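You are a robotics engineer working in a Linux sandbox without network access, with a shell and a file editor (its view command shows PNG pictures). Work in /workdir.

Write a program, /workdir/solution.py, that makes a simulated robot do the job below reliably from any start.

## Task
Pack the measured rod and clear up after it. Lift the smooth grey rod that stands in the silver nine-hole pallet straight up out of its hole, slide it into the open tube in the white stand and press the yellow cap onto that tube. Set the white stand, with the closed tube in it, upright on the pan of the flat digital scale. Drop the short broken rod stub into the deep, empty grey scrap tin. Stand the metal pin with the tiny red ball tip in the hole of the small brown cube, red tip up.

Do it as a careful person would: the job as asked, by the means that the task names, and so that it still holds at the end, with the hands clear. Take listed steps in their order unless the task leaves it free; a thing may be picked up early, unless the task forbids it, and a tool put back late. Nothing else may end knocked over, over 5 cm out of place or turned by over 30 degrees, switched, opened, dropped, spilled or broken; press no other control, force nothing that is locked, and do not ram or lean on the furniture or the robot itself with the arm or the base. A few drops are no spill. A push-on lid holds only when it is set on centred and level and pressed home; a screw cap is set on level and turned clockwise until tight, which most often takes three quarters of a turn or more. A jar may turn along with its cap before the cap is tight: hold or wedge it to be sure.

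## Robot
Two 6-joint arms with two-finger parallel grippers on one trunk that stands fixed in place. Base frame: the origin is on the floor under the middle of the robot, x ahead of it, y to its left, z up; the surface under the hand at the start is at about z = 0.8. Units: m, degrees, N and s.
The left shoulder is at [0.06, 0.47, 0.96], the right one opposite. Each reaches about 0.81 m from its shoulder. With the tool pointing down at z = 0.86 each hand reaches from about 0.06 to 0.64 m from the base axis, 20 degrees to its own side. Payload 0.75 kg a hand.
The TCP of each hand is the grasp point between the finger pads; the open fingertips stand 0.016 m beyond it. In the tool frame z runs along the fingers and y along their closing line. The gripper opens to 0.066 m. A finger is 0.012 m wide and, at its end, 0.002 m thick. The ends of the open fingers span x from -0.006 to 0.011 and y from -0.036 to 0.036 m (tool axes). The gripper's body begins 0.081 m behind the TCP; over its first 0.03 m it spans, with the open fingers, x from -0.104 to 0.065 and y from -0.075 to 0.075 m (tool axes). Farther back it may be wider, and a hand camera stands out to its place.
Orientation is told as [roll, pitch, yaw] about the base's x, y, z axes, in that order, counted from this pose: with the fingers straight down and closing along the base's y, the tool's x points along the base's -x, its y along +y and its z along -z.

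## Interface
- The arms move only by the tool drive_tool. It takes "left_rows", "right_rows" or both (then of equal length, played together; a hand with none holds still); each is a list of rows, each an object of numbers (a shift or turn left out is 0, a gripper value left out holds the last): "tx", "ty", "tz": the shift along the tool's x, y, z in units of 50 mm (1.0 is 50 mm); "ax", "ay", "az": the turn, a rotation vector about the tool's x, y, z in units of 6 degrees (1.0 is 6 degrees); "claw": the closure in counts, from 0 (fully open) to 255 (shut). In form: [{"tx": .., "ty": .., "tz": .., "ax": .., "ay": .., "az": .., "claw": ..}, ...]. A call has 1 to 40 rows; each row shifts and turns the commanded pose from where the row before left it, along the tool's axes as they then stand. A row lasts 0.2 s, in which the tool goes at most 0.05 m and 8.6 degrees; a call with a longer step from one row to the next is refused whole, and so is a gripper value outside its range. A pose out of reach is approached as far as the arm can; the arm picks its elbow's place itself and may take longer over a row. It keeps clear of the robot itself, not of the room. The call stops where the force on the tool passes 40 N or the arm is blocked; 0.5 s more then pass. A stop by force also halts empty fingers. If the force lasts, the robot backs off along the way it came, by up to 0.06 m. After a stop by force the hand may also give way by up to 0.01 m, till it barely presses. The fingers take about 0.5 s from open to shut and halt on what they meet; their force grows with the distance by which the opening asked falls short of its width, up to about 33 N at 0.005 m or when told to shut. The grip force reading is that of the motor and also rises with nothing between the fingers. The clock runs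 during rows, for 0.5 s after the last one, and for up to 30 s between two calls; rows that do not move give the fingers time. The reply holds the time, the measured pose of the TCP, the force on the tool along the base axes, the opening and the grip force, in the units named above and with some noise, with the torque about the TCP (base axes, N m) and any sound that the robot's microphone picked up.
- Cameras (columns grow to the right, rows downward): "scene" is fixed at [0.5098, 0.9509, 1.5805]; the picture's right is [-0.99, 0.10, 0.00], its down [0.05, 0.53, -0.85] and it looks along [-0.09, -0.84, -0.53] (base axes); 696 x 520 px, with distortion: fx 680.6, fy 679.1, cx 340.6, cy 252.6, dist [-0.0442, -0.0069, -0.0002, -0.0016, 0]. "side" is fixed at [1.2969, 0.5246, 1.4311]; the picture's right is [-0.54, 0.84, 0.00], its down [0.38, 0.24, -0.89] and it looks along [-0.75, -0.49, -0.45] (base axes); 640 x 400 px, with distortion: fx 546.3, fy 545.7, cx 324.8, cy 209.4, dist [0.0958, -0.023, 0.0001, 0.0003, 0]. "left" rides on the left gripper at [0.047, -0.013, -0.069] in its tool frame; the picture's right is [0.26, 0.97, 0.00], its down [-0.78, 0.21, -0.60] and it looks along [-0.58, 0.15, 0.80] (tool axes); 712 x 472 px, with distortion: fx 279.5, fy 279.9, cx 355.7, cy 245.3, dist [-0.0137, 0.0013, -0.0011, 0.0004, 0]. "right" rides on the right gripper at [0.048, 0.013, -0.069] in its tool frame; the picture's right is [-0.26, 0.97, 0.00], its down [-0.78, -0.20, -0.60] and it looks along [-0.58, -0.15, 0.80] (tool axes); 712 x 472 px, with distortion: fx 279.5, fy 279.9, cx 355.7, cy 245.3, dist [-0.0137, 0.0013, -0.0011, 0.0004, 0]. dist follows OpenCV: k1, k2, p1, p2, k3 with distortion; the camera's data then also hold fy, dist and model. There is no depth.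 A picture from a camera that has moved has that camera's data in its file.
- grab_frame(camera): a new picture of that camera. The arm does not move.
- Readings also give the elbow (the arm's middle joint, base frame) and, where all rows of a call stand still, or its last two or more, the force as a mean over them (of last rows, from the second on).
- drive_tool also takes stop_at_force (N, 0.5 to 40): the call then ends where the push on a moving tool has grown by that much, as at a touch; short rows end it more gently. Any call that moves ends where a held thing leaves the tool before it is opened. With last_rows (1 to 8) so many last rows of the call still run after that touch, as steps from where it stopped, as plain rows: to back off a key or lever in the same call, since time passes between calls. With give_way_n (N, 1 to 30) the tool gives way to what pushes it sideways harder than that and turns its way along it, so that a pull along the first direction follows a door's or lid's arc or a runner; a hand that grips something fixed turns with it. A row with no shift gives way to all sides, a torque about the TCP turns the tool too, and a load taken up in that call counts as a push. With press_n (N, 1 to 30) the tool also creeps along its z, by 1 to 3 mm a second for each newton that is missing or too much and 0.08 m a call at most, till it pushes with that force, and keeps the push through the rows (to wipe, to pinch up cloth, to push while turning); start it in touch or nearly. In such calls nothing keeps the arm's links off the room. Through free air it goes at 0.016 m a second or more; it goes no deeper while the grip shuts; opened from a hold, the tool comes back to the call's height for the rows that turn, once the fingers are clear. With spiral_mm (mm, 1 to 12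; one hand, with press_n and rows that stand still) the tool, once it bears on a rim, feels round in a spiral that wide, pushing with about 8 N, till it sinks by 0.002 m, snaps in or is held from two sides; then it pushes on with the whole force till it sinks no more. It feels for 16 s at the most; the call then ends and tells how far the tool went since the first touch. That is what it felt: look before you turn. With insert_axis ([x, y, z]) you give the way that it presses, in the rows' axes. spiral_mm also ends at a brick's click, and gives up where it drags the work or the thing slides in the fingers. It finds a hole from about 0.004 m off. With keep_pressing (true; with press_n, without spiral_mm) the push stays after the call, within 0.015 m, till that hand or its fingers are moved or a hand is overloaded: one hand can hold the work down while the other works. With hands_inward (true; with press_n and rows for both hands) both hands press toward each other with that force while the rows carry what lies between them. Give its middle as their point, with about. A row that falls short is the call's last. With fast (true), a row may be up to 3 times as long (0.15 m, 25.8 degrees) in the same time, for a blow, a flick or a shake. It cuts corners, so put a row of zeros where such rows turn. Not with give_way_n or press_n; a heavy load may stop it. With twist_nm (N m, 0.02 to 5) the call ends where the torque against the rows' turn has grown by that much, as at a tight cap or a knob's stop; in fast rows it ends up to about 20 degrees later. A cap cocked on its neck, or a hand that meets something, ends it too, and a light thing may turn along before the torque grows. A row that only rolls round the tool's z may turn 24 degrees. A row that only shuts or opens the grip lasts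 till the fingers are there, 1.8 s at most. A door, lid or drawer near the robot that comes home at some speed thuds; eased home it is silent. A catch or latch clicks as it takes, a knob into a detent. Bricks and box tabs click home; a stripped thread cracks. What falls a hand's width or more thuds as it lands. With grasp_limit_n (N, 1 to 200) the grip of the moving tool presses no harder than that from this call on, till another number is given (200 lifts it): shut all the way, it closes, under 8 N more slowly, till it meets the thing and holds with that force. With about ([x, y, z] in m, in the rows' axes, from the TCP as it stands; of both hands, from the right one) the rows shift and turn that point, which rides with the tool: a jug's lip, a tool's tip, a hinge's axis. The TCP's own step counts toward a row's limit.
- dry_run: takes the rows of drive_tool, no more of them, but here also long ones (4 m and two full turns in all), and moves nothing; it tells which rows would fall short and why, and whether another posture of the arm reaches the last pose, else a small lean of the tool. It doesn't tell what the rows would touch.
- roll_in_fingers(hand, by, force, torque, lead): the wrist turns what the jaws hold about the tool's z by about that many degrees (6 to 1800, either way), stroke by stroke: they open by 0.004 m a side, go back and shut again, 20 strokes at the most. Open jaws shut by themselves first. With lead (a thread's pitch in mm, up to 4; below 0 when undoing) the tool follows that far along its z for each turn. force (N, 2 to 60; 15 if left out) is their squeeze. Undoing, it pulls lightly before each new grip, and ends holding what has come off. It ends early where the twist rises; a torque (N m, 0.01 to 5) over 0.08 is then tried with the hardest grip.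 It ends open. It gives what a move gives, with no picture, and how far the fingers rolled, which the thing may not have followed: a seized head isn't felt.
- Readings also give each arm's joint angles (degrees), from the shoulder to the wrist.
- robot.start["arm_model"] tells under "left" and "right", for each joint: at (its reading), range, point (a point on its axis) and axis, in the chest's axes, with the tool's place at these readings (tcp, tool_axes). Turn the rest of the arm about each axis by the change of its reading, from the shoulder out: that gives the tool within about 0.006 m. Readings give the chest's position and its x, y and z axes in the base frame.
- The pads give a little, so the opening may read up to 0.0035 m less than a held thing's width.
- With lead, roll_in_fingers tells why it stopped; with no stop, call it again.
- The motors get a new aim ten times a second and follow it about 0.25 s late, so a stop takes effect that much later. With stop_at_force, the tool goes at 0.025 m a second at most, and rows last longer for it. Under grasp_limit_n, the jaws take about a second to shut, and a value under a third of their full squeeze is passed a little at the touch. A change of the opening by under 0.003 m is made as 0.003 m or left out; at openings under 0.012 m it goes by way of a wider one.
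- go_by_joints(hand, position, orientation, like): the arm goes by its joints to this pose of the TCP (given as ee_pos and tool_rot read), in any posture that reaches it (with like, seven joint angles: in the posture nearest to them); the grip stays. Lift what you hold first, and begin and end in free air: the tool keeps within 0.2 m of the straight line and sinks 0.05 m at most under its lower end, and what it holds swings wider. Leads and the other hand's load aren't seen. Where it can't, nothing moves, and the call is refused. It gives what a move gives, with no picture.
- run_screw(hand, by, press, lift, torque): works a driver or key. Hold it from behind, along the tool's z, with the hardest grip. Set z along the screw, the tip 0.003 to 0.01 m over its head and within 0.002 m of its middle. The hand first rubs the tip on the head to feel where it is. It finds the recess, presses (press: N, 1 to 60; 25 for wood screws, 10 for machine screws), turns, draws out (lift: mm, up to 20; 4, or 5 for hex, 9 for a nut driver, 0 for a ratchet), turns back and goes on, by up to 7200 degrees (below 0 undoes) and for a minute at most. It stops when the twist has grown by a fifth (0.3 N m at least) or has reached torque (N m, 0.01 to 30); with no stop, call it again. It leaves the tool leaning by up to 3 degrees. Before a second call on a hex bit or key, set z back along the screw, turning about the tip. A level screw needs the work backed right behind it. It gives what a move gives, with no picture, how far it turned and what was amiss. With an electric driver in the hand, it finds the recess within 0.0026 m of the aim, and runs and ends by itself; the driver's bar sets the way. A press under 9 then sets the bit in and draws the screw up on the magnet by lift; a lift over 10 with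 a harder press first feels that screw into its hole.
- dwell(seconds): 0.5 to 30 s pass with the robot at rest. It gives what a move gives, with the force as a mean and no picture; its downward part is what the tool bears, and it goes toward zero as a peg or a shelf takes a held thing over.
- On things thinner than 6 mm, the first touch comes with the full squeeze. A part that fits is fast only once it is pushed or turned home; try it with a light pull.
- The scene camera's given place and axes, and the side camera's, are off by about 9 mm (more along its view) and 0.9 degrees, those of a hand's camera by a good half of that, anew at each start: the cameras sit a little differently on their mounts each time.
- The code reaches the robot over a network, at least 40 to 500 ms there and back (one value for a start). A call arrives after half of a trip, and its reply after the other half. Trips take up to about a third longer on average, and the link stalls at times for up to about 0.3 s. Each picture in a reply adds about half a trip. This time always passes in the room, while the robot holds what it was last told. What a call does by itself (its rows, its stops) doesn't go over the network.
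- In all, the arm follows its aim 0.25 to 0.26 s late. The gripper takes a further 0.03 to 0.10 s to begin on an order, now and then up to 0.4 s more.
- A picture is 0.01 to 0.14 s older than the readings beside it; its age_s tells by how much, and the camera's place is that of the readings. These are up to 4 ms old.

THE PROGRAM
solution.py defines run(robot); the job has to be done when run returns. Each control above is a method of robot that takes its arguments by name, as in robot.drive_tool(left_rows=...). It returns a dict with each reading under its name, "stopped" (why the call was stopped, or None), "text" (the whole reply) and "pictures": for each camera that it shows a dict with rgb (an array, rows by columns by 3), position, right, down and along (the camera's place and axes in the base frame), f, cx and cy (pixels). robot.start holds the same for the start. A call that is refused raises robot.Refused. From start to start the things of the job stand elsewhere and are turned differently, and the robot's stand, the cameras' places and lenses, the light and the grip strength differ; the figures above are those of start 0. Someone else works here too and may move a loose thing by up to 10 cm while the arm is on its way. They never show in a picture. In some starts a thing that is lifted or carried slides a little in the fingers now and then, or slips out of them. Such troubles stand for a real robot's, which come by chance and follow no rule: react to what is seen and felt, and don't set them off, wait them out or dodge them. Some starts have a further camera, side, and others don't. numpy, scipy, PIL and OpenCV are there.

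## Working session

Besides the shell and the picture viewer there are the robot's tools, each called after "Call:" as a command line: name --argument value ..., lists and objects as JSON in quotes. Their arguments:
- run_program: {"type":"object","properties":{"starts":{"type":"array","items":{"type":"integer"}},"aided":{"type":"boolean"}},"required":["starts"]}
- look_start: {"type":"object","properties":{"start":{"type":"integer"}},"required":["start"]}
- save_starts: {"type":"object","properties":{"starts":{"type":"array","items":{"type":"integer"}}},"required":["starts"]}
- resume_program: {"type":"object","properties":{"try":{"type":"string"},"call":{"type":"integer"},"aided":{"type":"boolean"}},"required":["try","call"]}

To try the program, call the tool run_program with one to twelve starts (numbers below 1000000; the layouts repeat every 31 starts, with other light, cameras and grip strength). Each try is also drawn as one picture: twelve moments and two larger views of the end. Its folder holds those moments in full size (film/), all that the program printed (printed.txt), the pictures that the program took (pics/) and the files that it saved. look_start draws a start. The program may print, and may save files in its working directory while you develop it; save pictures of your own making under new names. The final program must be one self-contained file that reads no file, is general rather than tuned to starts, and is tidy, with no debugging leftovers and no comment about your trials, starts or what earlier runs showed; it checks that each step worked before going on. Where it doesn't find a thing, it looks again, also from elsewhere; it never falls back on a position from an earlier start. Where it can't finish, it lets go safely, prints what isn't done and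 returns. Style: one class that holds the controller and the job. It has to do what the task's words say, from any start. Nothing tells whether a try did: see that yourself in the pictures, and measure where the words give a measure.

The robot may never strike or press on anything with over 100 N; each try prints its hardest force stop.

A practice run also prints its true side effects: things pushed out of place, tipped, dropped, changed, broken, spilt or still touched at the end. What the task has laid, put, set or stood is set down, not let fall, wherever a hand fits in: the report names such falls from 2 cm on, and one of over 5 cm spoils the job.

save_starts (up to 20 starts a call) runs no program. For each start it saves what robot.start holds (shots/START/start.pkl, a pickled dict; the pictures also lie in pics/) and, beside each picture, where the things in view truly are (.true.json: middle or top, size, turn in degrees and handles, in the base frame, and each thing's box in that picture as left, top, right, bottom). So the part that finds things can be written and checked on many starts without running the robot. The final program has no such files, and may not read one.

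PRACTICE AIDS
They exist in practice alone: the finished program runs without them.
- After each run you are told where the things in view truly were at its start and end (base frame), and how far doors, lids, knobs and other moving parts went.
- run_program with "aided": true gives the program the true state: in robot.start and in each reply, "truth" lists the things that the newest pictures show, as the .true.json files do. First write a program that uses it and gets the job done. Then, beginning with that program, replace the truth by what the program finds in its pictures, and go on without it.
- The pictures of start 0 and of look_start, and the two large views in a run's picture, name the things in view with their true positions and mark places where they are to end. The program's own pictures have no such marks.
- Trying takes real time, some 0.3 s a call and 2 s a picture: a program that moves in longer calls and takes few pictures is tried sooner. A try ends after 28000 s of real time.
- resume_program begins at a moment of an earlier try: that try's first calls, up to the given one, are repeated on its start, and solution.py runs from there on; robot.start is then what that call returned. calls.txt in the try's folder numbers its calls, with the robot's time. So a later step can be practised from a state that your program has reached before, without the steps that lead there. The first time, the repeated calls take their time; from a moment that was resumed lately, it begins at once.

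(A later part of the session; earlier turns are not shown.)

```bash
cd /workdir && cat src/40_model.py
```

```text
# ---------------------------------------------------------------- the job

OPEN = 66.0
# The right arm's base fixes where the model's bench lies and how it is turned.
BASE_DOUBT = {"right": spread(0.1, 4, 0.5, 0.01), "left": spread(8, 4, 0.5, 1)}
JOINT_DOUBT = np.array([0.01, 0.6, 0.6, 3, 2, 2.5]) * DEG
PLAY = spread(0.3, 0.3, 0.07, 0.07)
# A joint sags past its command by SAG. It sticks until it is wound up by STICK, and creeps in over CREEP seconds.
SAG = np.array([0.0, 0.6, 0.0, 0.0, 0.15, 0.0]) * DEG
STICK = np.array([0.16, 1.05, 0.36, 0.18, 0.2, 0.18]) * DEG
NOTICE = np.array([0.06, 0.15, 0.1, 0.2, 0.1, 0.2]) * DEG
CREEP = np.array([12.0, 40.0, 8.0, 10.0, 8.0, 10.0])
CRUISE = 180.0
SIGHT_LINE = unit(np.array([0.0, -0.45, 1.0]))
WORK_AREA = np.array([[200, -580], [760, 420]])
PAD, TOES = np.array([1.0, 0.0, 4.0]), np.array([[-4.0, 0.0, 16.0], [8.5, 0.0, 16.0]])
ATTEMPTS = 10
# Where each thing is to go, and how wide the fingers open for it.
TARGETS = {"rod": "tube", "cap": "tube", "stand": "scale", "stub": "tin", "pin": "cube"}
OPENINGS = {"rod": 34.0, "cap": 48.0, "stand": 60.0, "stub": 30.0, "pin": 26.0}
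# The heights over its foot at which a round thing can be gripped, the best one first, and the hand's best lean to it.
HOLDS = {
    "rod": Record(heights=(84, 92, 72, 50, 28, 12), lean=30),
    "cap": Record(heights=(18, 13), lean=22),
    "stub": Record(heights=(18, 12)),
    "pin": Record(heights=(44, 54, 63, 30, 12), lean=45),
}
# What a thing sits in or on when it is in its place, and the height of its foot there.
SEATS = {"tube": ("stand", 0.0), "rod": ("tube", TUBE_FLOOR), "cap": ("tube", CAP_HOME), "pin": ("cube", CUBE_FLOOR)}
# A thing enters its seat tipped by some degrees, so that one edge catches first, and about along the camera's line of
# sight, on which its place is known least. Its foot's route is in (mm past the middle, mm over the rim, tip).
ROUTES = {
    "rod": [(-8, 22, 0), (-3.6, 10, 0), (1.3, -4, 0), (1, -11, 0)],
    "cap": [(-1, 25, -16), (-1.5, 12, -16), (-4.5, 6, -16), (-2.5, 1, -16), (1.5, -0.8, -16), (2.5, -1.5, -9),
            (4, -3.3, -9), (4.5, -4.2, 0), (5, -5.5, 0)],
    "pin": [(-15, 21, 19), (-7.5, 10, 19), (-3, 3.5, 19), (1.7, -1.5, 19), (2.7, -3.2, 0), (2.2, -11, 0)],
}
SURVEY = [(460, -330), (460, -450), (330, -330), (460, -200), (340, -100), (580, -130), (560, 30), (400, 100)]
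UPRIGHT, LYING, UPSIDE_DOWN = turn(), turn(y=np.pi / 2), turn(y=np.pi)
# The ways in which the small things may rest, each with the height of what they rest on.
LEANING = [(turn(y=82 * DEG), PALLET_TOP)] + [(turn(y=angle * DEG), 0.0) for angle in (79, 67, 55, 43, 31, 19)]
RESTS = {
    "rod": [(rest, floor) for rest in (LYING, UPRIGHT) for floor in (0.0, SCALE_TOP, PALLET_TOP)] + LEANING,
    "pin": [(LYING, floor) for floor in (PALLET_TOP, 0.0, SCALE_TOP)] + [(UPRIGHT, 0.0)] + LEANING
           + [(rest @ UPSIDE_DOWN, floor) for rest, floor in LEANING],
    "cap": [(rest, floor) for floor in (0.0, SCALE_TOP, STAND_TOP) for rest in (UPRIGHT, LYING, UPSIDE_DOWN)],
    "stub": [(rest, floor) for floor in (0.0, TIN_FLOOR, SCALE_TOP) for rest in (UPRIGHT, LYING)],
    "stand": [(UPRIGHT, floor) for floor in (0.0, SCALE_TOP)],
    "tube": [],
}


class Packer:
    """The controller and the job."""

    def __init__(self, robot):
        self.robot = robot
        self.reply = robot.start
        self.links = {hand: read_links(robot.start, hand) for hand in HANDS}
        self.command = {hand: read_pose(robot.start, hand) for hand in HANDS}
        self.windup = {hand: np.zeros(6) for hand in HANDS}
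        self.searches = dict.fromkeys(SHAPES, 0)
        self.presses, self.snapped = 0, False
        self.album, self.homes = [], {}
        self.nodes = {}
        self.covariance = np.zeros((0, 0))
        for hand in HANDS:
            shoulder = shift(*self.links[hand][0])
            mount = invert(self.command[hand]) @ read_camera(robot.start["pictures"][hand])
            self.add_node(hand + " base", None, shoulder, BASE_DOUBT[hand])
            self.add_node(hand + " arm", hand + " base", invert(shoulder), JOINT_DOUBT)
            self.nodes[hand + " arm"].joints = self.joints(hand)
            self.add_node(hand, hand + " arm", np.eye(4), PLAY)
            self.add_node(hand + " camera", hand, mount, spread(3.5, 5, 0.5, 0.5))
        self.add_node("scene camera", None, read_camera(robot.start["pictures"]["scene"]), spread(12, 20, 1.2, 1.2))
        for name in SHAPES:
            self.add_node(name, None, shift(*WORK_AREA.mean(0)), np.zeros(6))
        self.lenses = {hand: self.label(develop(robot.start["pictures"][hand]), hand) for hand in HANDS}

    # ------------------------------------------------------------ the model

    def add_node(self, name, parent, pose, deviations):
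        span = slice(len(self.covariance), len(self.covariance) + 6)
        self.nodes[name] = Record(parent=parent, pose=pose, span=span, known=False, joints=None, offsets=np.zeros(6))
        self.covariance = np.pad(self.covariance, (0, 6))
        self.covariance[span, span] = np.diag(deviations ** 2)

    def chain(self, name):
        """A node's pose over the bench, and the step that each unknown of the model gives it."""
        if name is None:
            return np.eye(4), np.zeros((6, len(self.covariance)))
        node = self.nodes[name]
        pose, steps = self.chain(node.parent)
        pose = pose @ node.pose
        steps[:, node.span] = adjoint(pose)
        if node.joints is not None:
            tool, by_joint = forward(self.links[name.split()[0]], node.joints + node.offsets)
            steps[:, node.span] @= by_joint
            pose = pose @ tool
        return pose, steps

    def relative(self, origin, name):
        """The same for a node as seen from another one, with the steps in its own axes."""
        (base, base_steps), (pose, steps) = self.chain(origin), self.chain(name)
        return invert(base) @ pose, adjoint(invert(pose)) @ (steps - base_steps)

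    def pose(self, name, origin=None):
        return invert(self.chain(origin)[0]) @ self.chain(name)[0]

    def top(self, name):
        return carry(self.pose(name), UP * SHAPES[name].top)

    def middle(self, name):
        return carry(self.pose(name), UP * SHAPES[name].top * (0.5 if tilt(self.pose(name)) > 0.3 else 1))

    def lineage(self, name):
        """A thing, after the things that carry it."""
        return self.lineage(self.nodes[name].parent) + [name] if name in SHAPES else []

    def known(self):
        return [name for name in SHAPES if all(self.nodes[each].known for each in self.lineage(name))]

    def riders(self, name):
        """The known things that move with a node."""
        direct = [other for other in self.known() if self.nodes[other].parent == name]
        return direct + [rider for other in direct for rider in self.riders(other)]

    def put(self, name, parent, pose, deviations):
        """Begin anew with a thing, at a pose in its parent's axes."""
        node = self.nodes[name]
        node.parent, node.pose, node.known = parent, pose, True
        self.covariance[node.span] = self.covariance[:, node.span] = 0
        self.loosen(name, deviations)

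    def seat(self, name):
        """Take a thing to be in its seat."""
        parent, height = SEATS[name]
        self.put(name, parent, shift(z=height), spread(0.7, 3 if name == "cap" else 0.3, 0.7, 1))

    def reverse(self, name):
        """Take a loose thing to be the other way round."""
        self.put(name, None, self.pose(name) @ shift(z=SHAPES[name].top) @ UPSIDE_DOWN, spread(1.5, 0.5, 0.5, 2))

    def others(self, name):
        """The known things that don't move with a node."""
        return [other for other in self.known() if other != name and other not in self.riders(name)]

    def loosen(self, name, deviations, about=None):
        """Allow for a thing having moved, in the axes of the pose about (else upright ones at its foot)."""
        pose, span = self.pose(name), self.nodes[name].span
        steps = adjoint(invert(pose) @ (shift(*pose[:3, 3]) if about is None else about)) * deviations
        self.covariance[span, span] += steps @ steps.T

    def attach(self, name, parent):
        """From now on a thing moves with another node."""
        node = self.nodes[name]
        change = np.eye(len(self.covariance))
        node.pose, change[node.span] = self.relative(parent, name)
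        node.parent = parent
        self.covariance = change @ self.covariance @ change.T

    def assume(self, postures):
        """Set the arms' readings. What was learnt about an arm's play fades as its posture changes."""
        for hand, joints in postures.items():
            arm, play = self.nodes[hand + " arm"], self.nodes[hand]
            kept = np.exp(-length(joints - arm.joints) / (20 * DEG))
            arm.joints = joints
            play.pose = from_step(kept * to_step(play.pose))
            self.covariance[play.span] *= kept
            self.covariance[:, play.span] *= kept
            self.covariance[play.span, play.span] += (1 - kept ** 2) * np.diag(PLAY ** 2)

    def correct(self, origin, name, fit):
        """Take in a measurement of a thing's pose as seen from another node (an iterated Kalman step)."""
        taken = np.zeros(len(self.covariance))
        for _ in range(3):
            view, steps = self.relative(origin, name)
            shared = self.covariance @ steps.T
            gain = shared @ np.linalg.inv(np.eye(6) + fit.weight @ steps @ shared)
            change = gain @ (fit.pull + fit.weight @ (to_step(invert(view) @ fit.view) + steps @ taken)) - taken
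            taken += change
            for node in self.nodes.values():
                if node.joints is None:
                    node.pose = node.pose @ from_step(change[node.span])
                else:
                    node.offsets = node.offsets + change[node.span]
        self.covariance = self.covariance - gain @ fit.weight @ shared.T
        self.covariance = (self.covariance + self.covariance.T) / 2

    def snapshot(self):
        return copy.deepcopy((self.nodes, self.covariance))

    def restore(self, snapshot):
        self.nodes, self.covariance = copy.deepcopy(snapshot)

    # ------------------------------------------------------------ seeing

    def blockers(self, picture, name, bench):
        """The bodies that may hide a thing, as planes in the axes of a camera that sees the bench at a pose."""
        bodies = [(bench @ self.pose(other), [part, *SHAPES[other].mouths], 0.7)
                  for other in self.known() if other != name for part in SHAPES[other].solids]
        if picture.source in HANDS:
            gap = picture.gap + 15 * (self.nodes[name].parent == picture.source)
            bodies += [(invert(self.nodes[picture.camera].pose), [part], 1.5) for part in fingers(gap)]
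        else:
            bodies += [(bench @ self.pose(hand), [part], 5) for hand in HANDS for part in fingers(self.gap(hand)) + PALM]
        return [[carry_planes(pose, part.planes + [0, 0, 0, margin]) for part in parts] for pose, parts, margin in bodies]

    def appearance(self, name, pose):
        """The shape that a thing shows at a pose."""
        if name == "pin" and self.nodes[name].parent in HANDS:
            return HELD_PIN
        if name == "stand" or abs(pose[2, 2]) < 0.7 and self.nodes[name].parent is None:
            return LOOKS.get((name, self.support(carry(pose, UP * SHAPES[name].top / 2), name)), SHAPES[name])
        return SHAPES[name]

    def marks_in_sight(self, picture, name, view):
        """The marks of a thing that a picture shows if it has the pose view, and their share."""
        marks = outline(self.appearance(name, self.pose(name)), view, 3 / picture.focal[0])
        seen = in_sight(picture, carry(view, marks[:, :3]), self.blockers(picture, name, view @ invert(self.pose(name))))
        return marks[seen], worth(marks) @ seen if seen.sum() >= 12 else 0.0

    def observe(self, picture, name):
        """Correct the model by where a picture shows a thing. Gives the fit, or None if it can't be seen."""
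        self.assume(picture.joints)
        believed, steps = self.relative(picture.camera, name)
        doubt = steps @ self.covariance @ steps.T
        doubt += FIT_SLACK + 0.003 * np.diag(np.diag(doubt))
        marks, shown = self.marks_in_sight(picture, name, believed)
        if shown < 0.25:
            return None
        view = scan(picture, marks, believed, doubt)
        marks, shown = self.marks_in_sight(picture, name, view)
        if shown < 0.25:
            return None
        fit = fit_outline(picture, self.appearance(name, self.pose(name)), marks, view, believed, doubt)
        fit.shown = shown
        if fit.match >= MATCH:
            self.correct(picture.camera, name, fit)
        return fit

    def unsettle(self, name, extent):
        """Allow for a thing having slid in the fingers, or having been pushed where it stands."""
        parent = self.nodes[name].parent
        if parent in HANDS:
            self.loosen(name, np.array([1, 0.1, 1, 0.1 * DEG, 5 * DEG, 0.1 * DEG]) * extent, self.pose(parent) @ shift(*PAD))
            self.loosen(name, spread(0, 5, 0, 0) * extent, self.pose(name))
        elif parent is None:
            self.loosen(name, spread(7 * extent, 0.2, 0.1, 5 * extent))
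        else:
            self.loosen(name, spread(0.6, 0.5, 2, 0))

    def track(self, picture, name):
        """Observe a thing, and take it as shifted only if the picture clearly says so."""
        before = self.snapshot()
        still = self.observe(picture, name)
        if still is None:
            return None
        unmoved = self.snapshot()
        for extent in (1, 2.5) if still.match < MATCH else (1,):
            self.restore(before)
            self.unsettle(name, extent)
            moved = self.observe(picture, name)
            if moved and moved.match >= max(MATCH + 0.1 * (extent > 1), still.match + (0.1 if still.surprise < 8 else -0.05)):
                return moved
        self.restore(unmoved)
        return still

    def label(self, picture, source):
        """Note on a picture where it was taken from."""
        picture.source, picture.camera, picture.joints = source, source + " camera", {}
        picture.eye = self.pose(picture.camera)[:3, 3]
        if source in HANDS:
            picture.joints, picture.gap = {source: self.joints(source)}, self.gap(source)
        return picture

    def photograph(self, source):
        return self.label(develop(self.robot.grab_frame(camera=source)["pictures"][source]), source)

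    def look(self, hand, *watched):
        """Take a picture and follow every known thing in it; the watched ones may have been shifted."""
        picture = self.photograph(hand)
        watched = dict.fromkeys(each for name in watched for each in self.lineage(name) if each in self.known())
        fits = {name: self.observe(picture, name) for name in self.known() if name not in watched}
        fits.update({name: self.track(picture, name) for name in watched})
        picture.fits = {name: fit for name, fit in fits.items() if fit}
        picture.seen = {name for name, fit in picture.fits.items() if fit.match >= MATCH}
        return picture

    def explain(self, picture):
        """Blank out the outlines of the known things, for a search of a picture."""
        self.assume(picture.joints)
        mask = np.ones(picture.size[::-1], np.uint8)
        for name in self.known():
            view = self.pose(name, picture.camera)
            columns, rows = np.rint(project(picture, carry(view, self.marks_in_sight(picture, name, view)[0][:, :3]))).T
            mask[rows.astype(int), columns.astype(int)] = 0
        picture.unexplained = cv2.erode(mask, np.ones((7, 7)))

    def bench_map(self, pictures, name, level, cell):
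        """The pictures' edges, laid over one another on a level above the bench."""
        ticks = [np.arange(low, high, cell) for low, high in WORK_AREA.T]
        cells = grid(*ticks, level).reshape(len(ticks[0]), -1, 3)
        total, weights = 0, 0
        for picture in pictures:
            self.assume(picture.joints)
            camera = self.pose(picture.camera)
            points = carry(invert(camera), cells)
            coarse = points[2::4, 2::4]
            seen = in_sight(picture, coarse.reshape(-1, 3), self.blockers(picture, name, invert(camera)))
            steepness = (camera[2, 3] - level) / length(coarse)
            weight = cv2.resize(seen.reshape(steepness.shape) * (steepness > 0.45) * steepness ** 2, cells.shape[1::-1])
            total = total + weight * edge_map(picture, points, SHAPES[name].parts[0].tint)
            weights = weights + weight
        return total / (weights + 0.3)

    def support(self, point, without=None):
        """The height of the surface under a point."""
        floors = {"pallet": PALLET_TOP, "stand": STAND_TOP, "scale": SCALE_TOP, "tin": TIN_FLOOR}
        tops = [floor for name, floor in floors.items() if self.nodes[name].known and name != without
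                and outside(SHAPES[name].solids[0].planes, carry(invert(self.pose(name)), [[*point[:2], 14]]))[0] < 0]
        return max(tops, default=0.0)

    def overlaps(self, name, pose):
        """Whether a thing at a pose would lie inside another one."""
        core = carry(pose, np.linspace(0.2, 0.8, 7)[:, None] * UP * SHAPES[name].top)
        return any(outside(SHAPES[other].solids[0].planes, carry(invert(self.pose(other)), core)).min() < 0
                   for other in self.others(name) if not SHAPES[other].mouths)

    def guesses(self, pictures, name, rest, floor):
        """Poses at which a thing may rest on a level: rest turns it onto the side that is down."""
        thing, rest = SHAPES[name], resting(name, rest, floor)
        cell = 2.5 if thing.width > 30 else 1.5
        marks = outline(self.appearance(name, rest), turn(x=np.pi) @ shift(z=-5000) @ rest, cell / 5000)
        heights = carry(rest, marks[:, :3] * (UP if thing.period == 0 else 1))[:, 2]
        levels, layers = np.unique(max(heights) + 8 * np.rint((heights - max(heights)) / 8), return_inverse=True)
        fields = [self.bench_map(pictures, name, level, cell) for level in levels]
        marks[:, :3], marks[:, 3:6] = carry(rest, marks[:, :3]), marks[:, 3:6] @ rest[:3, :3].T
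        yaws = np.arange(0, (thing.period if stands(rest) else 360) * DEG + 1e-6, 3 * cell / length(marks[:, :2]).max())
        poses = []
        for _, row, column, yaw in best_places(fields, layers, cell, marks, yaws):
            place = WORK_AREA[0] + cell * np.array([row, column])
            pose = shift(*place) @ turn(z=yaw) @ rest
            if self.support(place) == floor and not self.overlaps(name, pose):
                poses.append(pose)
        return poses[:4]

    def options(self, pictures, name, rests):
        """Where a thing may be, as lists of (parent, pose, deviations); the usual places come first."""
        snug = spread(0.6, 0.3, 0.6, 1)
        if name == "rod" and "pallet" in self.known():
            yield [("pallet", shift(x, y, PALLET_HOLE_FLOOR), snug) for x, y in PALLET_HOLES]
        across = 25 if len(pictures) == 1 else 4
        for rest, floor in rests:
            doubt = spread(across, 4, 4, 4) if 0.01 < abs(rest[2, 2]) < 0.999 else spread(across, 0.2, 0.1, 4)
            yield [(None, pose, doubt) for pose in self.guesses(pictures, name, rest, floor)]
        parent, height = SEATS.get(name, (None, 0))
        if parent in self.known():
            yield [(parent, shift(z=level), snug) for level in [height] + [TUBE_TOP] * (name == "cap")]

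    def evidence(self, pictures, name):
        """How well pictures bear out a thing's place; below zero, they speak against it."""
        return sum(fit.shown * (fit.match - 0.5) for picture in pictures if (fit := self.observe(picture, name)))

    def is_scenery(self, name):
        """Whether the survey already showed what is now taken for a thing, when the thing itself was elsewhere."""
        return length(self.middle(name) - self.homes[name]) > 20 and self.evidence(self.album, name) > 0

    def find(self, pictures, name, rests=None):
        """Search pictures for a thing, and adopt the place that they bear out best."""
        self.attach(name, None)
        self.nodes[name].known = False
        before = best = self.snapshot()
        for picture in pictures:
            self.explain(picture)
        most = 0.0
        for options in self.options(pictures, name, rests or RESTS.get(name, [(UPRIGHT, 0.0)])):
            for option in options:
                self.put(name, *option)
                evidence, found = self.evidence(pictures, name) - 0.3, self.snapshot()
                if evidence > most and not (name in self.homes and self.is_scenery(name)):
                    most, best = evidence, found
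                self.restore(before)
            if most > 0.2 * len(pictures) * (name in self.homes):
                break
        self.restore(best)
        self.assume({hand: self.joints(hand) for hand in HANDS})
        return most > 0
```

```bash
cd /workdir && cat src/50_move.py
```

```text
    # ------------------------------------------------------------ moving

    def joints(self, hand):
        return backward(self.links[hand], read_pose(self.reply, hand))

    def gap(self, hand):
        return 1000 * self.reply[hand + "_finger_gap"]

    def joints_for(self, hand, pose, least_bend=20 * DEG):
        """The readings at which a hand truly has a pose."""
        arm = self.nodes[hand + " arm"]
        as_read = invert(self.nodes[hand + " base"].pose @ arm.pose) @ pose @ invert(self.nodes[hand].pose)
        return backward(self.links[hand], as_read, least_bend) - arm.offsets

    def aim_at(self, hand, pose):
        """Note a new command, and how it winds up the joints."""
        change = backward(self.links[hand], pose) - backward(self.links[hand], self.command[hand])
        self.windup[hand] = np.clip(self.windup[hand] + change, -STICK, STICK)
        self.command[hand] = pose

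    def drive(self, hand, aims, gap=None, **options):
        """Command a hand through poses, as the robot reads them; gap also sets the fingers."""
        poses = [self.command[hand]]
        for aim in aims:
            origin = poses[-1]
            step = to_step(invert(origin) @ aim)
            count = 1 + int(max(length(step[:3]) / 48, length(step[3:]) / (8.3 * DEG)))
            poses += [origin @ from_step(step * (index + 1) / count) for index in range(count)]
        poses = poses[1:] + poses[-1:]
        for begin in range(0, len(poses), 40):
            rows = []
            for pose in poses[begin:begin + 40]:
                row = to_step(invert(self.command[hand]) @ pose) / np.repeat([50, 6 * DEG], 3)
                rows.append(dict(zip(("tx", "ty", "tz", "ax", "ay", "az"), row.tolist())))
                self.aim_at(hand, pose)
            if gap is not None:
                rows[len(rows) // 3]["claw"] = round(255 * (1 - min(gap, OPEN) / OPEN))
            began = self.reply["t"]
            self.reply = self.robot.drive_tool(**{hand + "_rows": rows}, **options)
            self.windup[hand] *= np.exp(-np.clip(self.reply["t"] - began - 0.2 * (len(rows) - 2), 0.5, 3) / CREEP)
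            self.assume({hand: self.joints(hand)})
            self.snapped |= "snap" in self.reply.get("heard", "")
            if self.reply["stopped"]:
                self.command[hand], self.windup[hand] = read_pose(self.reply, hand), SAG.copy()
                break
        for name in self.riders(hand)[:1]:
            if self.gap(hand) < SHAPES[name].width - 5:
                self.attach(name, None)
                self.nodes[name].known = False
                self.drive(hand, [], OPENINGS[name])
                raise RuntimeError(f"the {name} slipped out of the fingers")
        return not self.reply["stopped"]

    def follow(self, hand, path, gap=None, afresh=False):
        """Drive through joint readings, leading each joint by what its friction holds back."""
        last, windup = self.joints(hand), self.windup[hand]
        lead = -SAG if afresh else backward(self.links[hand], self.command[hand]) - last - windup
        aims = []
        for joints in path:
            eagerness = np.minimum(np.abs(joints - last) / NOTICE, 1)
            windup = windup + (np.sign(joints - last) * STICK - windup) * eagerness
            aims.append(forward(self.links[hand], joints + lead + windup)[0])
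            last = joints
        return self.drive(hand, aims, gap)

    def line(self, start, end, stride):
        """Poses along the straight way between two others."""
        step = to_step(invert(start) @ end)
        count = int(np.ceil(max(length(step[:3]) / stride, length(step[3:]) / (5 * DEG)) - 1e-6))
        return [start @ from_step(step * (index + 1) / count) for index in range(count)]

    def glide(self, hand, goal, gap=None, stride=12):
        return self.follow(hand, [self.joints_for(hand, pose) for pose in self.line(self.pose(hand), goal, stride)], gap)

    def miss(self, hand, goal, point):
        """The way from a point of the hand to where the pose goal would put it."""
        return carry(goal, point) - carry(self.pose(hand), point)

    def steer(self, hand, goal, point=PAD, within=1.2):
        """Correct the hand until the readings show it at a pose nearby."""
        for _ in range(8):
            step = to_step(invert(self.pose(hand)) @ goal)
            if length(self.miss(hand, goal, point) * [1, 1, 0.5]) < within and length(step[3:]) < 1.2 * DEG:
                return True
            if not self.glide(hand, self.pose(hand) @ from_step(step * (1 if length(step[:3]) > 4 else 0.8))):
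                break
        return False

    def nudge(self, hand, move):
        """Shift the command without turning it, in short rows, which the arm follows most evenly."""
        shares = np.linspace(0, 1, 2 + int(length(move) / 2))[1:]
        return self.drive(hand, [shift(*share * move) @ self.command[hand] for share in shares])

    def slide(self, hand, goal, way, stride, point=PAD, give=20.0, within=0.5):
        """Move a point of the hand along a line to its goal, a stride at a time.

        Ends there, or where the command has gone on by give while the hand stays. Gives the distance left.
        """
        left = least = self.miss(hand, goal, point) @ way
        owed, begun = 0.0, False
        while left > within and owed < give:
            ahead = np.clip(0.8 * left, 0.8, stride)
            if begun:
                moved = self.nudge(hand, ahead * way + 0.55 * (self.miss(hand, goal, point) - left * way))
            else:
                moved = begun = self.glide(hand, shift(*min(ahead, 4) * way) @ self.pose(hand))
            left = self.miss(hand, goal, point) @ way
            least, owed = (left, 0.0) if left < least - 0.5 * max(ahead, owed) else (least, owed + ahead)
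            if not moved or "snap" in self.reply.get("heard", ""):
                break
        return left

    def rise(self, hand, height):
        return self.slide(hand, shift(z=height + 2) @ self.pose(hand), UP, 7, give=30, within=2) < 4

    def relax(self, hand):
        """Take the push off whatever the hand bears on."""
        self.drive(hand, [forward(self.links[hand], self.joints(hand) - SAG)[0]])
        self.windup[hand] = np.zeros(6)

    def relief(self, hand):
        """A map, in cm, of the heights that a hand and its load have to keep."""
        heights = np.full((120, 200), 45.0 if self.riders(hand) else CRUISE)
        points = self.skin(self.others(hand))
        np.maximum.at(heights, tuple((points[:, :2] // 10 + [20, 100]).astype(int).T), points[:, 2] + 25)
        heights = cv2.dilate(heights, cv2.getStructuringElement(cv2.MORPH_ELLIPSE, (9, 9)))
        return lambda places: heights[tuple((places[:, :2] // 10 + [20, 100]).astype(int).T)]

    def travel(self, hand, goal, gap=None):
        """Go to a pose by way of a level at which the hand and its load pass over everything."""
        palm = [(x, y, -81) for x in np.linspace(-104, 65, 5) for y in np.linspace(-75, 75, 5)]
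        bulk = np.vstack([body.points for body in fingers(OPEN) + PALM] + [palm, self.skin(self.riders(hand), hand)])
        start, arm, relief = self.pose(hand), self.nodes[hand + " arm"], self.relief(hand)
        here, there = self.joints_for(hand, start), self.joints_for(hand, goal)
        count = 2 + int(max(np.abs(there - here).max() / (6 * DEG), length((goal - start)[:3, 3]) / 35))
        poses = [self.pose(hand + " base") @ arm.pose @ forward(self.links[hand], joints + arm.offsets)[0]
                 for joints in np.linspace(here, there, count)]
        if "stand" in self.riders(hand):
            # The stand is kept upright all the way.
            poses = [pose @ turn(*np.cross(up, pose[2, :3])) for pose, up in zip(poses, np.linspace(start, goal, count)[:, 2, :3])]
        level = max(pose[2, 3] + (relief(points := carry(pose, bulk)) - points[:, 2]).max() for pose in poses)
        poses = [shift(z=max(0, level - pose[2, 3])) @ pose for pose in poses]
        bend = min(42 * DEG, here[2] - 12 * DEG, there[2] - 12 * DEG)
        path = self.line(start, poses[0], 25) + poses + poses[-1:] + self.line(poses[-1], goal, 22)
        return self.follow(hand, paced([here] + [self.joints_for(hand, pose, bend) for pose in path]), gap, afresh=True)

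    def park(self, hand):
        side = np.sign(self.links[hand][0, 1])
        rest = shift(290, 430 * side, 270) @ pointing(0, 0)
        for _ in range(3):
            if length((rest - self.pose(hand))[:3, 3]) > 40:
                self.travel(hand, rest)

    def go(self, hand, goal, gap=None):
        """Travel to a pose, with the other hand out of the way."""
        self.park(HANDS[1 - HANDS.index(hand)])
        require(any(self.travel(hand, goal, gap) for _ in range(6)), f"the {hand} arm was stopped on its way")

    # ------------------------------------------------------------ choosing poses

    def skin(self, names, origin=None):
        """Points on the surfaces of things."""
        return np.vstack([np.zeros((0, 3))] + [carry(self.pose(name, origin), SHAPES[name].skin) for name in names])

    def crowding(self, pose, gap, obstacles):
        """A cost that grows as a hand comes near the bench, the walls or points of other things."""
        near = carry(invert(pose), obstacles)
        near = near[(np.abs(near[:, :2]) < [130, 100]).all(1) & (near[:, 2] < 40)]
        cost = 0.0
        for bodies, margin in ((fingers(gap), 3), (PALM, 6)):
            corners = carry(pose, np.vstack([body.points for body in bodies]))
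            room = min([outside(body.planes, near).min(initial=99) for body in bodies]
                       + [2 * corners[:, 2].min(), 590 - np.abs(corners[:, 1]).max(), corners[:, 0].min() - 175])
            cost += 4 * np.exp((margin - room) / (1.5 * margin)) if room > margin else np.inf
        return cost

    def viewpoints(self, hand, point, distance):
        """Poses, with their costs, from which a hand's camera sees a point clear of the fingers."""
        mount = self.pose(hand + " camera", hand)
        back = shift(*-carry(mount, distance * SIGHT_LINE))
        obstacles, load, relief = self.skin(self.others(hand)), self.skin(self.riders(hand), hand), self.relief(hand)
        views = []
        for heading in np.arange(-180, 180, 30) * DEG:
            for lean in np.array([-25, -10, 5, 20, 40]) * DEG:
                pose = shift(*point) @ pointing(heading, lean) @ back
                cost = strain(self.joints_for(hand, pose)) + 2 * lean ** 2
                if cost < 5 and (relief(points := carry(pose, load)) < points[:, 2]).all():
                    views.append((cost + self.crowding(shift(z=-25) @ pose, OPEN + 30, obstacles), pose))
        return [view for view in views if view[0] < 5]

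    # ------------------------------------------------------------ searching

    def lookers(self):
        """The hands whose cameras may go and look; while one carries a thing, the other stays out of its way."""
        return [hand for hand in HANDS if self.riders(hand)] or HANDS

    def look_from(self, hand, pose, *watched):
        self.go(hand, pose, None if self.riders(hand) else OPEN)
        return self.look(hand, *watched)

    def look_at(self, point, distance, earlier=(), watched=(), hands=None, along=np.zeros(3)):
        """A list with a picture of a point, from another side than the earlier ones or along a line, if one can be had."""
        views = []
        for hand in hands or self.lookers():
            for cost, pose in self.viewpoints(hand, point, distance):
                camera = pose @ self.nodes[hand + " camera"].pose
                cost += sum(4 * np.exp(-length(camera[:3, 3] - old.eye) / 70) for old in earlier)
                cost -= 10 * abs(unit(camera[:3, 3] - point) @ along)
                cost -= sum(6 * self.marks_in_sight(self.lenses[hand], name, invert(camera) @ self.pose(name))[1]
                            for name in watched)
                views.append((cost + length((pose - self.pose(hand))[:3, 3]) / 400, hand, pose))
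        return [self.look_from(*min(views, key=first)[1:], *watched)] if views else []

    def confirm(self, name, along=np.zeros(3)):
        """Look from up to three sides for a thing about where the model has it. Gives the picture that shows it."""
        pictures = []
        for distance in (210, 240, 290):
            pictures += self.look_at(self.middle(name), distance, pictures, [name], along=along)
            if pictures and name in pictures[-1].seen:
                return pictures[-1]
        return None

    def sweep(self, name):
        """Yields pictures, each of which uncovers the most of the places that a thing may have got to."""
        cells = np.array([[*place, self.support(place) + 5] for place in grid(*map(np.arange, *WORK_AREA, (20, 20)))])
        odds = np.exp(-length(cells[:, :2] - self.middle(name)[:2]) / 80)
        views = []
        for hand, place in itertools.product(self.lookers(), grid(*map(np.linspace, *WORK_AREA, (5, 8)), 0)):
            for cost, pose in self.viewpoints(hand, place, 290 - 50 * self.searches[name]):
                lens, bench = self.lenses[hand], invert(pose @ self.nodes[hand + " camera"].pose)
                points = carry(bench, cells)
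                gain = in_sight(lens, points, self.blockers(lens, name, bench)) * np.minimum(330 / length(points), 1) ** 5
                views.append(Record(hand=hand, pose=pose, gain=gain, liking=np.exp(-0.05 * cost)))
        while views:
            view = max(views, key=lambda each: each.liking * each.gain @ odds)
            odds *= 1 - 0.7 * view.gain
            views = [other for other in views if length((other.pose - view.pose)[:3, 3]) > 70]
            yield self.look_from(view.hand, view.pose)

    def search(self, name):
        """Look for a thing around the place where it last was, and on all over the bench; check a find from close by."""
        require(self.searches[name] < 2, f"the {name} was not found")
        sweep, pictures = self.sweep(name), []
        for count in (4, 3, 4, 5, 0):
            self.nodes[name].known = False
            pictures += itertools.islice(sweep, count)
            if self.find(pictures, name):
                close = []
                for distance in (190, 220, 250):
                    close += self.look_at(self.middle(name), distance, close, [name])
                    if sum(picture.fits[name].match - 0.5 for picture in close if name in picture.fits) > 0.52:
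                        return
                pictures += close
        self.nodes[name].known = False
        self.searches[name] += 1
        raise RuntimeError(f"the {name} was not found")

    def need(self, *names):
        """Search for those of the things, and of the ones that carry them, whose places aren't known."""
        for name in names:
            for each in self.lineage(name):
                if not self.nodes[each].known:
                    self.search(each)

    def relocate(self, name):
        """Look for a thing that a picture failed to show: where it should be, with its carrier, and on its own."""
        carrier = self.lineage(name)[0]
        if self.confirm(name):
            return
        if carrier != name and not self.confirm(carrier):
            self.search(carrier)
            if self.confirm(name):
                return
        self.search(name)

    def shows(self, picture, name):
        """Whether a picture bears out a thing's place; a weak match needs its carrier not to be missing."""
        carrier = self.lineage(name)[0]
        return name in picture.seen and (picture.fits[name].match > 0.75 or carrier in picture.seen or carrier not in picture.fits)

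    def approach(self, hand, name, pose, gap=None):
        """Go to a pose (a function of the model) near a thing, and make sure that the thing is still there."""
        self.go(hand, pose(), gap)
        if not self.shows(self.look(hand, name, *self.riders(hand)[:1]), name):
            before = self.top(name)
            self.relocate(name)
            require(length(self.top(name) - before) < 15, f"the {name} has been moved")
            self.go(hand, pose(), gap)

    def watch(self, hand, name):
        """Look again at a thing that a hand is close to, and at what the hand holds."""
        held = self.riders(hand)[:1]
        fits = self.look(hand, name, *held).fits
        for each in [name] + held:
            matches = [fits[part].match for part in self.lineage(each) if part in fits]
            require(max(matches, default=1) > 0.4, f"the {each} is not where it was")

    def novelty(self, hand, pose, name):
        """How much a picture of a thing from a pose would tell about the arm."""
        arm = self.nodes[hand + " arm"]
        present, arm.joints = arm.joints, self.joints_for(hand, pose)
        steps = self.relative(hand + " camera", name)[1] / spread(0.4, 0.6, 0.2, 0.1)[:, None]
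        arm.joints = present
        return np.linalg.slogdet(np.eye(6) + steps @ self.covariance @ steps.T)[1]

    def calibrate(self, hand, names, distances):
        """Look at things from the postures that tell most about the arm's and the camera's errors."""
        pictures = []
        for distance in distances:
            views = [(self.novelty(hand, pose, name) - 0.5 * cost, pose) for name in names if self.nodes[name].known
                     for cost, pose in self.viewpoints(hand, self.top(name), distance)]
            if views:
                self.go(hand, max(views, key=first)[1], OPEN)
                pictures.append(self.look(hand))
        return pictures

    def survey(self):
        """Find the pallet, calibrate the right arm on it, find the other things and calibrate the left arm."""
        pictures = []
        for place in SURVEY:
            new = self.look_at([*place, 0], 340, hands=["right"])
            pictures += new
            if new and "pallet" not in self.known() and self.find(new, "pallet"):
                pictures += self.calibrate("right", ["pallet"], (260, 260, 240))
        self.need("pallet")
        for name in SHAPES:
            if name not in self.known():
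                self.find(pictures, name)
        pictures += self.calibrate("right", ["pallet", "stand", "cube"], (190, 190, 170))
        self.need("scale")
        pictures += self.look_at(self.top("scale"), 330, hands=["left"])
        self.album = pictures + self.calibrate("left", ["scale", "tin"], (280, 240, 200))
        self.homes = {name: self.middle(name) for name in self.known()}
```

```bash
cd /workdir && cat src/60_job.py src/90_run.py
```

```text
    # ------------------------------------------------------------ handling

    def round_grips(self, name):
        """The grips on a round thing as it rests, each with the pose of the hand in the thing's axes."""
        pose, thing, heights = self.pose(name), SHAPES[name], HOLDS[name].heights
        floor = carry(pose, thing.solids[0].points)[:, 2].min()
        if abs(pose[2, 2]) > 0.95:
            heights = [heights[0] if pose[2, 2] > 0 else thing.top - heights[0]]
            angles = grid(range(0, 360, 15), 0, range(5, 55, 5)) * DEG
        else:
            angles = grid(np.arctan2(pose[1, 2], pose[0, 2]) / DEG + [0, 180], range(-24, 25, 12), range(-55, 60, 5)) * DEG
        grips = []
        for height, (heading, roll, lean), gap in itertools.product(heights, angles, (OPENINGS[name], thing.width + 9)):
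            hand = shift(*carry(pose, height * UP)) @ turn(z=heading) @ turn(x=roll) @ pointing(0, lean) @ shift(*-PAD)
            # Close to the floor, a thing is taken with the very tips of the fingers.
            sunk = floor + 1 + abs(roll) * gap / 2 - carry(hand, TOES)[:, 2].min()
            grips.append(Record(pose=invert(pose) @ hand @ shift(z=min(0, sunk / hand[2, 2])), height=height, gap=gap,
                                cost=lean ** 2 + 80 * roll ** 2 + 2 * (gap < OPENINGS[name])))
        return grips

    def grips(self, name):
        """The grips on a thing. The stand is taken by its long sides, a little behind the tube."""
        if name != "stand":
            return self.round_grips(name)
        return [Record(pose=turn(z=end) @ shift(-back, 0, 26) @ pointing(0, lean * DEG) @ shift(*-PAD),
                       gap=OPENINGS[name], cost=((lean - 35) / 20) ** 2 + ((back - 12) / 10) ** 2)
                for end in (0, np.pi) for lean in (35, 40, 45, 50, 55) for back in (15, 22, 30)]

    def apt_grips(self, name):
        """Those of the grips with which a thing can be brought into its seat."""
        if name not in SEATS:
            return self.grips(name)
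        hold, grips = HOLDS[name], self.grips(name)
        for grip in grips:
            lean = np.arctan2(-grip.pose[2, 0], -grip.pose[2, 2]) / DEG
            grip.cost += ((lean - hold.lean) / 15) ** 2 + ((grip.height - hold.heights[0]) / 10) ** 2
        return [grip for grip in grips if grip.cost < 13 and grip.height > hold.heights[0] - 13]

    def round_goals(self, name, height):
        """For a grip: a cost and the hand's poses (upright and tipped) with the thing's foot at a height in its seat."""
        def goals(grip):
            poses = [shift(*self.top(TARGETS[name])[:2], height) @ turn(z=yaw * DEG) @ grip for yaw in range(0, 360, 15)]
            return [(0, pose, pose @ shift(z=-15) @ turn(y=ROUTES[name][0][2] * DEG)) for pose in poses]

        return goals

    def resting_goals(self, name):
        """The same for setting a thing down on the bare bench, between the other things and toward its target."""
        obstacles = KDTree(self.skin(self.others(name))[:, :2])
        corners = [self.pose(other)[:2, 3] for other in self.others(name) if self.nodes[other].parent is None]
        places = [place for ends in itertools.combinations(corners, 2) for place in np.linspace(*ends, 13)]
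        places = np.reshape([place for place in places if self.support(place) == 0], (-1, 2))
        rests = []
        for rest, yaw in itertools.product([UPRIGHT] if name == "stand" else [UPRIGHT, LYING], range(0, 360, 30)):
            pose = turn(z=yaw * DEG) @ resting(name, rest, 6)
            rooms = obstacles.query(places[:, None] + carry(pose, SHAPES[name].skin[::3])[:, :2])[0].min(1)
            # A thing that has to lie is handiest with its top toward the robot.
            costs = 200 / (rooms + 1) + length(places - self.top(TARGETS[name])[:2]) / 70 + lies(pose) * (5 + 3 * pose[0, 2])
            rests += [(costs[best], shift(*places[best]) @ pose) for best in np.argsort(costs)[:40:13] if rooms[best] > 10]
        return lambda grip: [(cost, pose @ turn(z=-np.arctan2(grip[1, 2], grip[0, 2])) @ grip) for cost, pose in rests]

    def best_goal(self, hand, name, goals):
        """The cost and the pose of the best among goals for a hand that carries a thing."""
        obstacles = self.skin(self.others(name))
        ranked = [(cost + max(clumsiness(self.joints_for(hand, pose)) for pose in poses), poses) for cost, *poses in goals]
        best = np.inf, None
        for cost, poses in sorted(ranked, key=first):
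            if cost >= best[0]:
                break
            cost += max(self.crowding(pose, OPENINGS[name], obstacles) for pose in poses)
            best = min(best, (cost, poses[0]), key=first)
        return best

    def plan(self, name, grips, goals):
        """Choose the hand and the grip that best take a thing to one of its goals. Where none can, the hand is None."""
        start, obstacles = self.pose(name), self.skin(self.others(name))
        picks = [(grip.cost + clumsiness(self.joints_for(hand, start @ grip.pose)), hand, grip)
                 for hand in HANDS for grip in grips]
        best, weighed = Record(cost=np.inf, hand=None), 0
        for cost, hand, grip in sorted(picks, key=first):
            if cost >= best.cost or weighed > 100:
                break
            cost += self.crowding(shift(z=3 * lies(start)) @ start @ grip.pose, grip.gap, obstacles)
            if cost < best.cost:
                cost += self.best_goal(hand, name, goals(grip.pose))[0]
                weighed += cost < np.inf
            if cost < best.cost:
                best = Record(cost=cost, hand=hand, grip=grip)
        return best

    def apt_plan(self, name, goals):
        """The plan that takes a thing to its target; of a rod that lies, either end may become the top."""
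        plan = self.plan(name, self.apt_grips(name), goals)
        if name == "rod" and lies(self.pose(name)):
            before = self.snapshot()
            self.reverse(name)
            other = self.plan(name, self.apt_grips(name), goals)
            if other.cost < plan.cost:
                return other
            self.restore(before)
        return plan

    def pick(self, name, plan, lift):
        """Take a thing and lift it straight up. Gives the hand that holds it."""
        require(plan.hand, f"no hand can take the {name}")
        hand, grip = plan.hand, plan.grip

        def above(height):
            return shift(z=height) @ self.pose(name) @ grip.pose

        clear = max(30, self.skin([name])[:, 2].max() + 30 - above(0)[2, 3])
        self.approach(hand, name, lambda: above(clear), grip.gap)
        self.steer(hand, above(clear - 10), within=2)
        self.slide(hand, above(9), -UP, 8, within=3)
        self.watch(hand, name)
        if lies(self.pose(name)):
            self.slide(hand, above(3), -UP, 3, within=1)
            reached = self.slide(hand, above(-4), -UP, 1.5, give=3) < 7
            # Fingers that close on a slant have to keep bearing down, to stay on the floor.
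            if abs(self.pose(hand)[2, 1]) < 0.1:
                self.relax(hand)
        else:
            reached = self.slide(hand, above(0), -UP, 3, give=10, within=1) < 3
        require(reached, f"the fingers did not get down to the {name}")
        self.drive(hand, [], 0)
        if not -4 < self.gap(hand) - SHAPES[name].width < 2:
            self.drive(hand, [], grip.gap)
            raise RuntimeError(f"the fingers missed the {name}")
        self.centre_in_hand(hand, name)
        self.look(hand)
        require(self.rise(hand, lift), f"the {name} did not come up")
        return hand

    def take(self, name, goals, lift):
        """Pick up a thing, unless it is held already. One that lies too awkwardly is set down anew instead."""
        if self.nodes[name].parent not in HANDS:
            self.put_down()
            plan = self.apt_plan(name, goals)
            if not plan.hand:
                self.relocate(name)
                plan = self.apt_plan(name, goals)
            if not plan.hand:
                self.pick(name, self.plan(name, self.grips(name), self.resting_goals(name)), lift)
                self.put_down()
                raise RuntimeError(f"the {name} had to be set down anew for a better grip")
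            self.pick(name, plan, lift)
        return self.nodes[name].parent

    def centre_in_hand(self, hand, name):
        """The shut fingers have drawn a thing's axis into the plane between them."""
        self.attach(name, hand)
        self.loosen(name, np.array([0.5, 3, 0.5, 3 * DEG, 0.7 * DEG, 3 * DEG]), self.pose(hand))
        view = self.nodes[name].pose
        points = np.array([[0, 0, 0], UP * SHAPES[name].top] + [[50, 0, 0]] * (SHAPES[name].period > 0))
        slopes = np.c_[np.tile(view[1, :3], (len(points), 1)), np.cross(points, view[1, :3])] / 0.3
        self.correct(hand, name, Record(view=view, weight=slopes.T @ slopes, pull=slopes.T @ carry(view, points)[:, 1] / -0.3))

    def foot(self, name):
        """Where a held thing's foot is in the hand."""
        return self.nodes[name].pose[:3, 3]

    def aiming(self, hand, name, goals):
        """Choose how a hand holds a thing over its target.

        Gives a function for the hand's pose by the height of the thing's foot, its offset and a turn about it.
        """
        target = TARGETS[name]
        goal = self.best_goal(hand, name, goals(self.pose(hand, name)))[1]
        require(goal is not None, f"the {target} is out of reach")
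        seat = shift(*-self.top(target)) @ goal @ self.pose(name, hand)

        def aim(height, offset=np.zeros(3), tip=np.zeros(3)):
            foot = (self.top(target) + seat[:3, 3]) * [1, 1, 0] + height * UP + offset
            return shift(*foot) @ turn(*tip) @ frame(seat[:3, :3]) @ self.pose(hand, name)

        return aim

    def enter(self, hand, name, aim):
        """Lead the held thing past the rim of its seat and right it; gives whether it went in."""
        route, target = ROUTES[name], TARGETS[name]
        rim = SHAPES[target].top
        way = unit(aim(rim)[:3, :3] @ (self.foot(name) - self.nodes[hand + " camera"].pose[:3, 3]) * [1, 1, 0])

        def at(past, over, tip):
            return aim(rim + over, past * way, np.cross(UP, way) * tip * DEG)

        def height():
            return self.pose(name)[2, 3] - rim

        self.steer(hand, at(*route[0]), self.foot(name), 1.5)
        self.slide(hand, at(*route[1]), direction(at(*route[0]), at(*route[1])), 3, self.foot(name), 10, 1.5)
        self.watch(hand, target)
        for before, after in zip(route[1:], route[2:]):
            if height() > before[1] + 5.5:
                break
            if after[2] == before[2]:
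                self.slide(hand, at(*after), direction(at(*before), at(*after)), 1.5, self.foot(name), 5, 0.7)
            else:
                self.glide(hand, at(*after), stride=1)
        self.watch(hand, target)
        if target in SEATS:
            self.seat(target)
        if height() < 0.6 * route[-1][1] or name == "cap" and self.snapped:
            return True
        self.rise(hand, route[0][1] - height())
        self.watch(hand, target)
        return False

    def insert(self, name, goals, lift):
        """Take a thing to its seat and into its mouth. Gives the hand, and its pose by the height of the foot."""
        target = TARGETS[name]
        hand = self.take(name, goals, lift)
        aim = self.aiming(hand, name, goals)
        self.approach(hand, target, lambda: aim(SHAPES[target].top + ROUTES[name][0][1] + 14))
        require(any(self.enter(hand, name, aim) for _ in range(3)), f"the {name} did not get past the rim of the {target}")
        return hand, aim

    def release(self, hand, name, retreat):
        """Let go of a thing, and draw the hand away."""
        self.relax(hand)
        self.attach(name, None)
        self.loosen(name, spread(1.5, 3, 2, 1))
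        self.drive(hand, [], OPENINGS[name])
        self.glide(hand, shift(z=retreat) @ self.pose(hand) @ shift(z=-retreat / 2))

    def check(self, hand, name):
        """Look at a thing that a hand has just let go of."""
        if not self.shows(self.look(hand, name), name):
            self.relocate(name)

    def put_down(self):
        """Set whatever a hand holds down on the bench."""
        for hand in HANDS:
            for name in self.riders(hand)[:1]:
                goal = self.best_goal(hand, name, self.resting_goals(name)(self.pose(hand, name)))[1]
                require(goal is not None, f"there is no room to put the {name} down")
                self.go(hand, shift(z=25) @ goal)
                self.steer(hand, shift(z=12) @ goal, within=3)
                self.slide(hand, goal, -UP, 5, within=2)
                self.slide(hand, shift(z=-20) @ goal, -UP, 2, give=5)
                self.release(hand, name, 50)
                self.check(hand, name)

    # ------------------------------------------------------------ the steps

    def pack_rod(self):
        self.need("rod", "stand", "tube")
        hand, aim = self.insert("rod", self.round_goals("rod", 28), 26)
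        toe = carry(self.pose(hand), TOES)[:, 2].min()
        low = max(TUBE_FLOOR, self.pose("rod")[2, 3] - toe + TUBE_TOP + 3)
        self.slide(hand, aim(low), -UP, 10, self.foot("rod"), give=14, within=2)
        require(self.pose("rod")[2, 3] < STAND_TOP + 15, "the rod stuck in the tube")
        self.release(hand, "rod", 30)
        self.seat("rod")
        self.check(hand, "rod")

    def orient_cap(self):
        """Look at an end of the cap: the open one is darker inside than on its rim."""
        if picture := self.confirm("cap", self.pose("cap")[:3, 2]):
            view = self.pose("cap", picture.camera)
            top_shows = view[:3, 2] @ carry(view, UP * CAP_HEIGHT / 2) < 0
            rings = np.array([circle(radius, z=CAP_HEIGHT * top_shows) for radius in (10.7, 7.5)])
            rim, inside = sample(picture, linear_light, project(picture, carry(view, rings)))[..., 0]
            if (np.mean(inside < 0.8 * rim) > 0.5) == top_shows:
                self.reverse("cap")

    def cap_tube(self):
        self.need("cap", "rod")
        if self.nodes["cap"].parent is None:
            self.orient_cap()
        goals = self.round_goals("cap", TUBE_TOP)
        if self.nodes["cap"].parent == "tube" and self.pose("cap")[2, 3] < TUBE_TOP - 2.5:
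            hand = self.take("cap", goals, 0)
        else:
            hand = self.insert("cap", goals, 5)[0]
        push = self.top("tube") - 19 * UP - self.pose("cap")[:3, 3]
        self.slide(hand, shift(*push) @ self.pose(hand), -UP, 3, self.foot("cap"), give=45)
        self.presses += 1
        self.release(hand, "cap", 30)
        self.seat("cap")
        self.check(hand, "cap")

    def scale_in_view(self):
        """Whether the scene camera sees the scale where the model has it."""
        fit = self.observe(self.photograph("scene"), "scale")
        return bool(fit) and fit.match >= MATCH

    def weigh_stand(self):
        def goals(grip):
            pan = self.pose("scale") @ PAN
            return [((x * x + y * y) / 20 ** 2 + 2 * np.sin(2 * yaw * DEG) ** 2, pan @ shift(x, y) @ turn(z=yaw * DEG) @ grip)
                    for x in (-20, -10, 0) for y in (-20, -10, 0, 10, 20) for yaw in range(0, 360, 15)]

        self.put_down()
        self.need("cap", "scale")
        self.relocate("scale")
        self.park("left")
        watched = self.scale_in_view()
        hand = self.take("stand", goals, 8)
        aim = self.aiming(hand, "stand", goals)
        self.go(hand, aim(SCALE_TOP + 30))
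        # The stand hides most of the scale from the hand's own camera.
        require("scale" in self.look(hand, "stand").seen or not watched or self.scale_in_view(), "the scale has been moved")
        self.steer(hand, aim(SCALE_TOP + 16), self.foot("stand"), 3)
        self.slide(hand, aim(SCALE_TOP + 4), -UP, 5, self.foot("stand"), within=2)
        self.slide(hand, aim(SCALE_TOP - 10), -UP, 3, self.foot("stand"), give=8)
        require(abs(self.pose("stand")[2, 3] - SCALE_TOP) < 8, "the stand did not come to rest on the pan")
        self.release(hand, "stand", 65)
        self.seat("tube")
        self.check(hand, "stand")

    def scrap_stub(self):
        def goals(_):
            return [((height - 55) / 5, self.pose("tin") @ shift(z=height) @ pointing(heading * DEG, lean * DEG) @ shift(-2))
                    for height in (55, 65, 75) for heading in range(0, 360, 30) for lean in (0, 15, 30)]

        self.need("stub", "tin")
        hand = self.take("stub", goals, 5)
        aim = self.aiming(hand, "stub", goals)
        low = (self.best_goal(hand, "stub", goals(None))[1] @ self.pose("stub", hand))[2, 3]
        self.approach(hand, "tin", lambda: aim(TIN_TOP + 30))
        self.steer(hand, aim(TIN_TOP + 10), self.foot("stub"), 3)
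        require(self.slide(hand, aim(low), -UP, 12, within=3) < 12, "the stub did not get down into the tin")
        self.put("stub", None, self.pose("tin") @ resting("stub", LYING, TIN_FLOOR), np.zeros(6))
        self.nodes["stub"].known = False
        self.drive(hand, [], 22)
        self.glide(hand, shift(z=50) @ self.pose(hand))
        pictures = []
        for distance in (170, 200, 230, 180, 210):
            pictures += self.look_at(self.top("tin"), distance, pictures[-1:], ["tin", "stub"])
            if len(pictures) > 1 and self.find(pictures, "stub", [(LYING, TIN_FLOOR), (UPRIGHT, TIN_FLOOR)]):
                return
        self.search("stub")

    def stand_pin(self):
        self.need("pin", "cube")
        hand = self.insert("pin", self.round_goals("pin", CUBE_FLOOR + 5), 8)[0]
        down = shift(z=CUBE_FLOOR + 1 - self.pose("pin")[2, 3])
        self.slide(hand, down @ self.pose(hand), -UP, 5, self.foot("pin"), give=10, within=1.5)
        require(self.pose("pin")[2, 3] < CUBE_TOP - 15, "the pin stuck in the cube")
        self.release(hand, "pin", 45)
        self.seat("pin")
        self.check(hand, "pin")

    def done(self, name):
        """Whether a thing has been seen in its final place."""
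        if name not in self.known():
            return False
        node = self.nodes[name]
        if name == "stub":
            return self.support(self.top(name)) == TIN_FLOOR
        if name == "stand":
            place = invert(PAN) @ self.pose(name, "scale")
            return length(place[:2, 3]) < 36 and abs(place[2, 3]) < 4 and tilt(place) < 4 * DEG
        fast = name != "cap" or self.snapped or self.presses >= 3
        return fast and node.parent == SEATS[name][0] and node.pose[2, 3] < SEATS[name][1] + 2

    def attempt(self, step, name=None):
        """Carry out a step until it has got a thing to its place, or else until it has run through once.

        After every three setbacks, what is in hand is set down and taken anew.
        """
        for count in range(ATTEMPTS):
            if self.done(name):
                break
            try:
                if count % 3 == 0:
                    self.put_down()
                step()
                if name is None:
                    break
            except (RuntimeError, self.robot.Refused) as setback:
                print(f"Setback: {setback}.")
        return self.done(name)

    def withdraw(self):
        self.put_down()
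        for hand in HANDS:
            self.park(hand)

    def work(self):
        """Do the steps, look over the packed tube, and make good in a second round what is still amiss."""
        self.attempt(self.survey)
        for last_round in (False, True):
            for name, step in (("rod", self.pack_rod), ("cap", self.cap_tube), ("stand", self.weigh_stand)):
                if not self.attempt(step, name):
                    break
            self.attempt(self.scrap_stub, "stub")
            self.attempt(self.stand_pin, "pin")
            if self.done("stand") and not last_round:
                self.attempt(lambda: self.relocate("cap"))
        self.attempt(self.withdraw)
        for name, target in TARGETS.items():
            if not self.done(name):
                print(f"Not done: the {name} has not been seen in its place at the {target}.")


def run(robot):
    Packer(robot).work()
```

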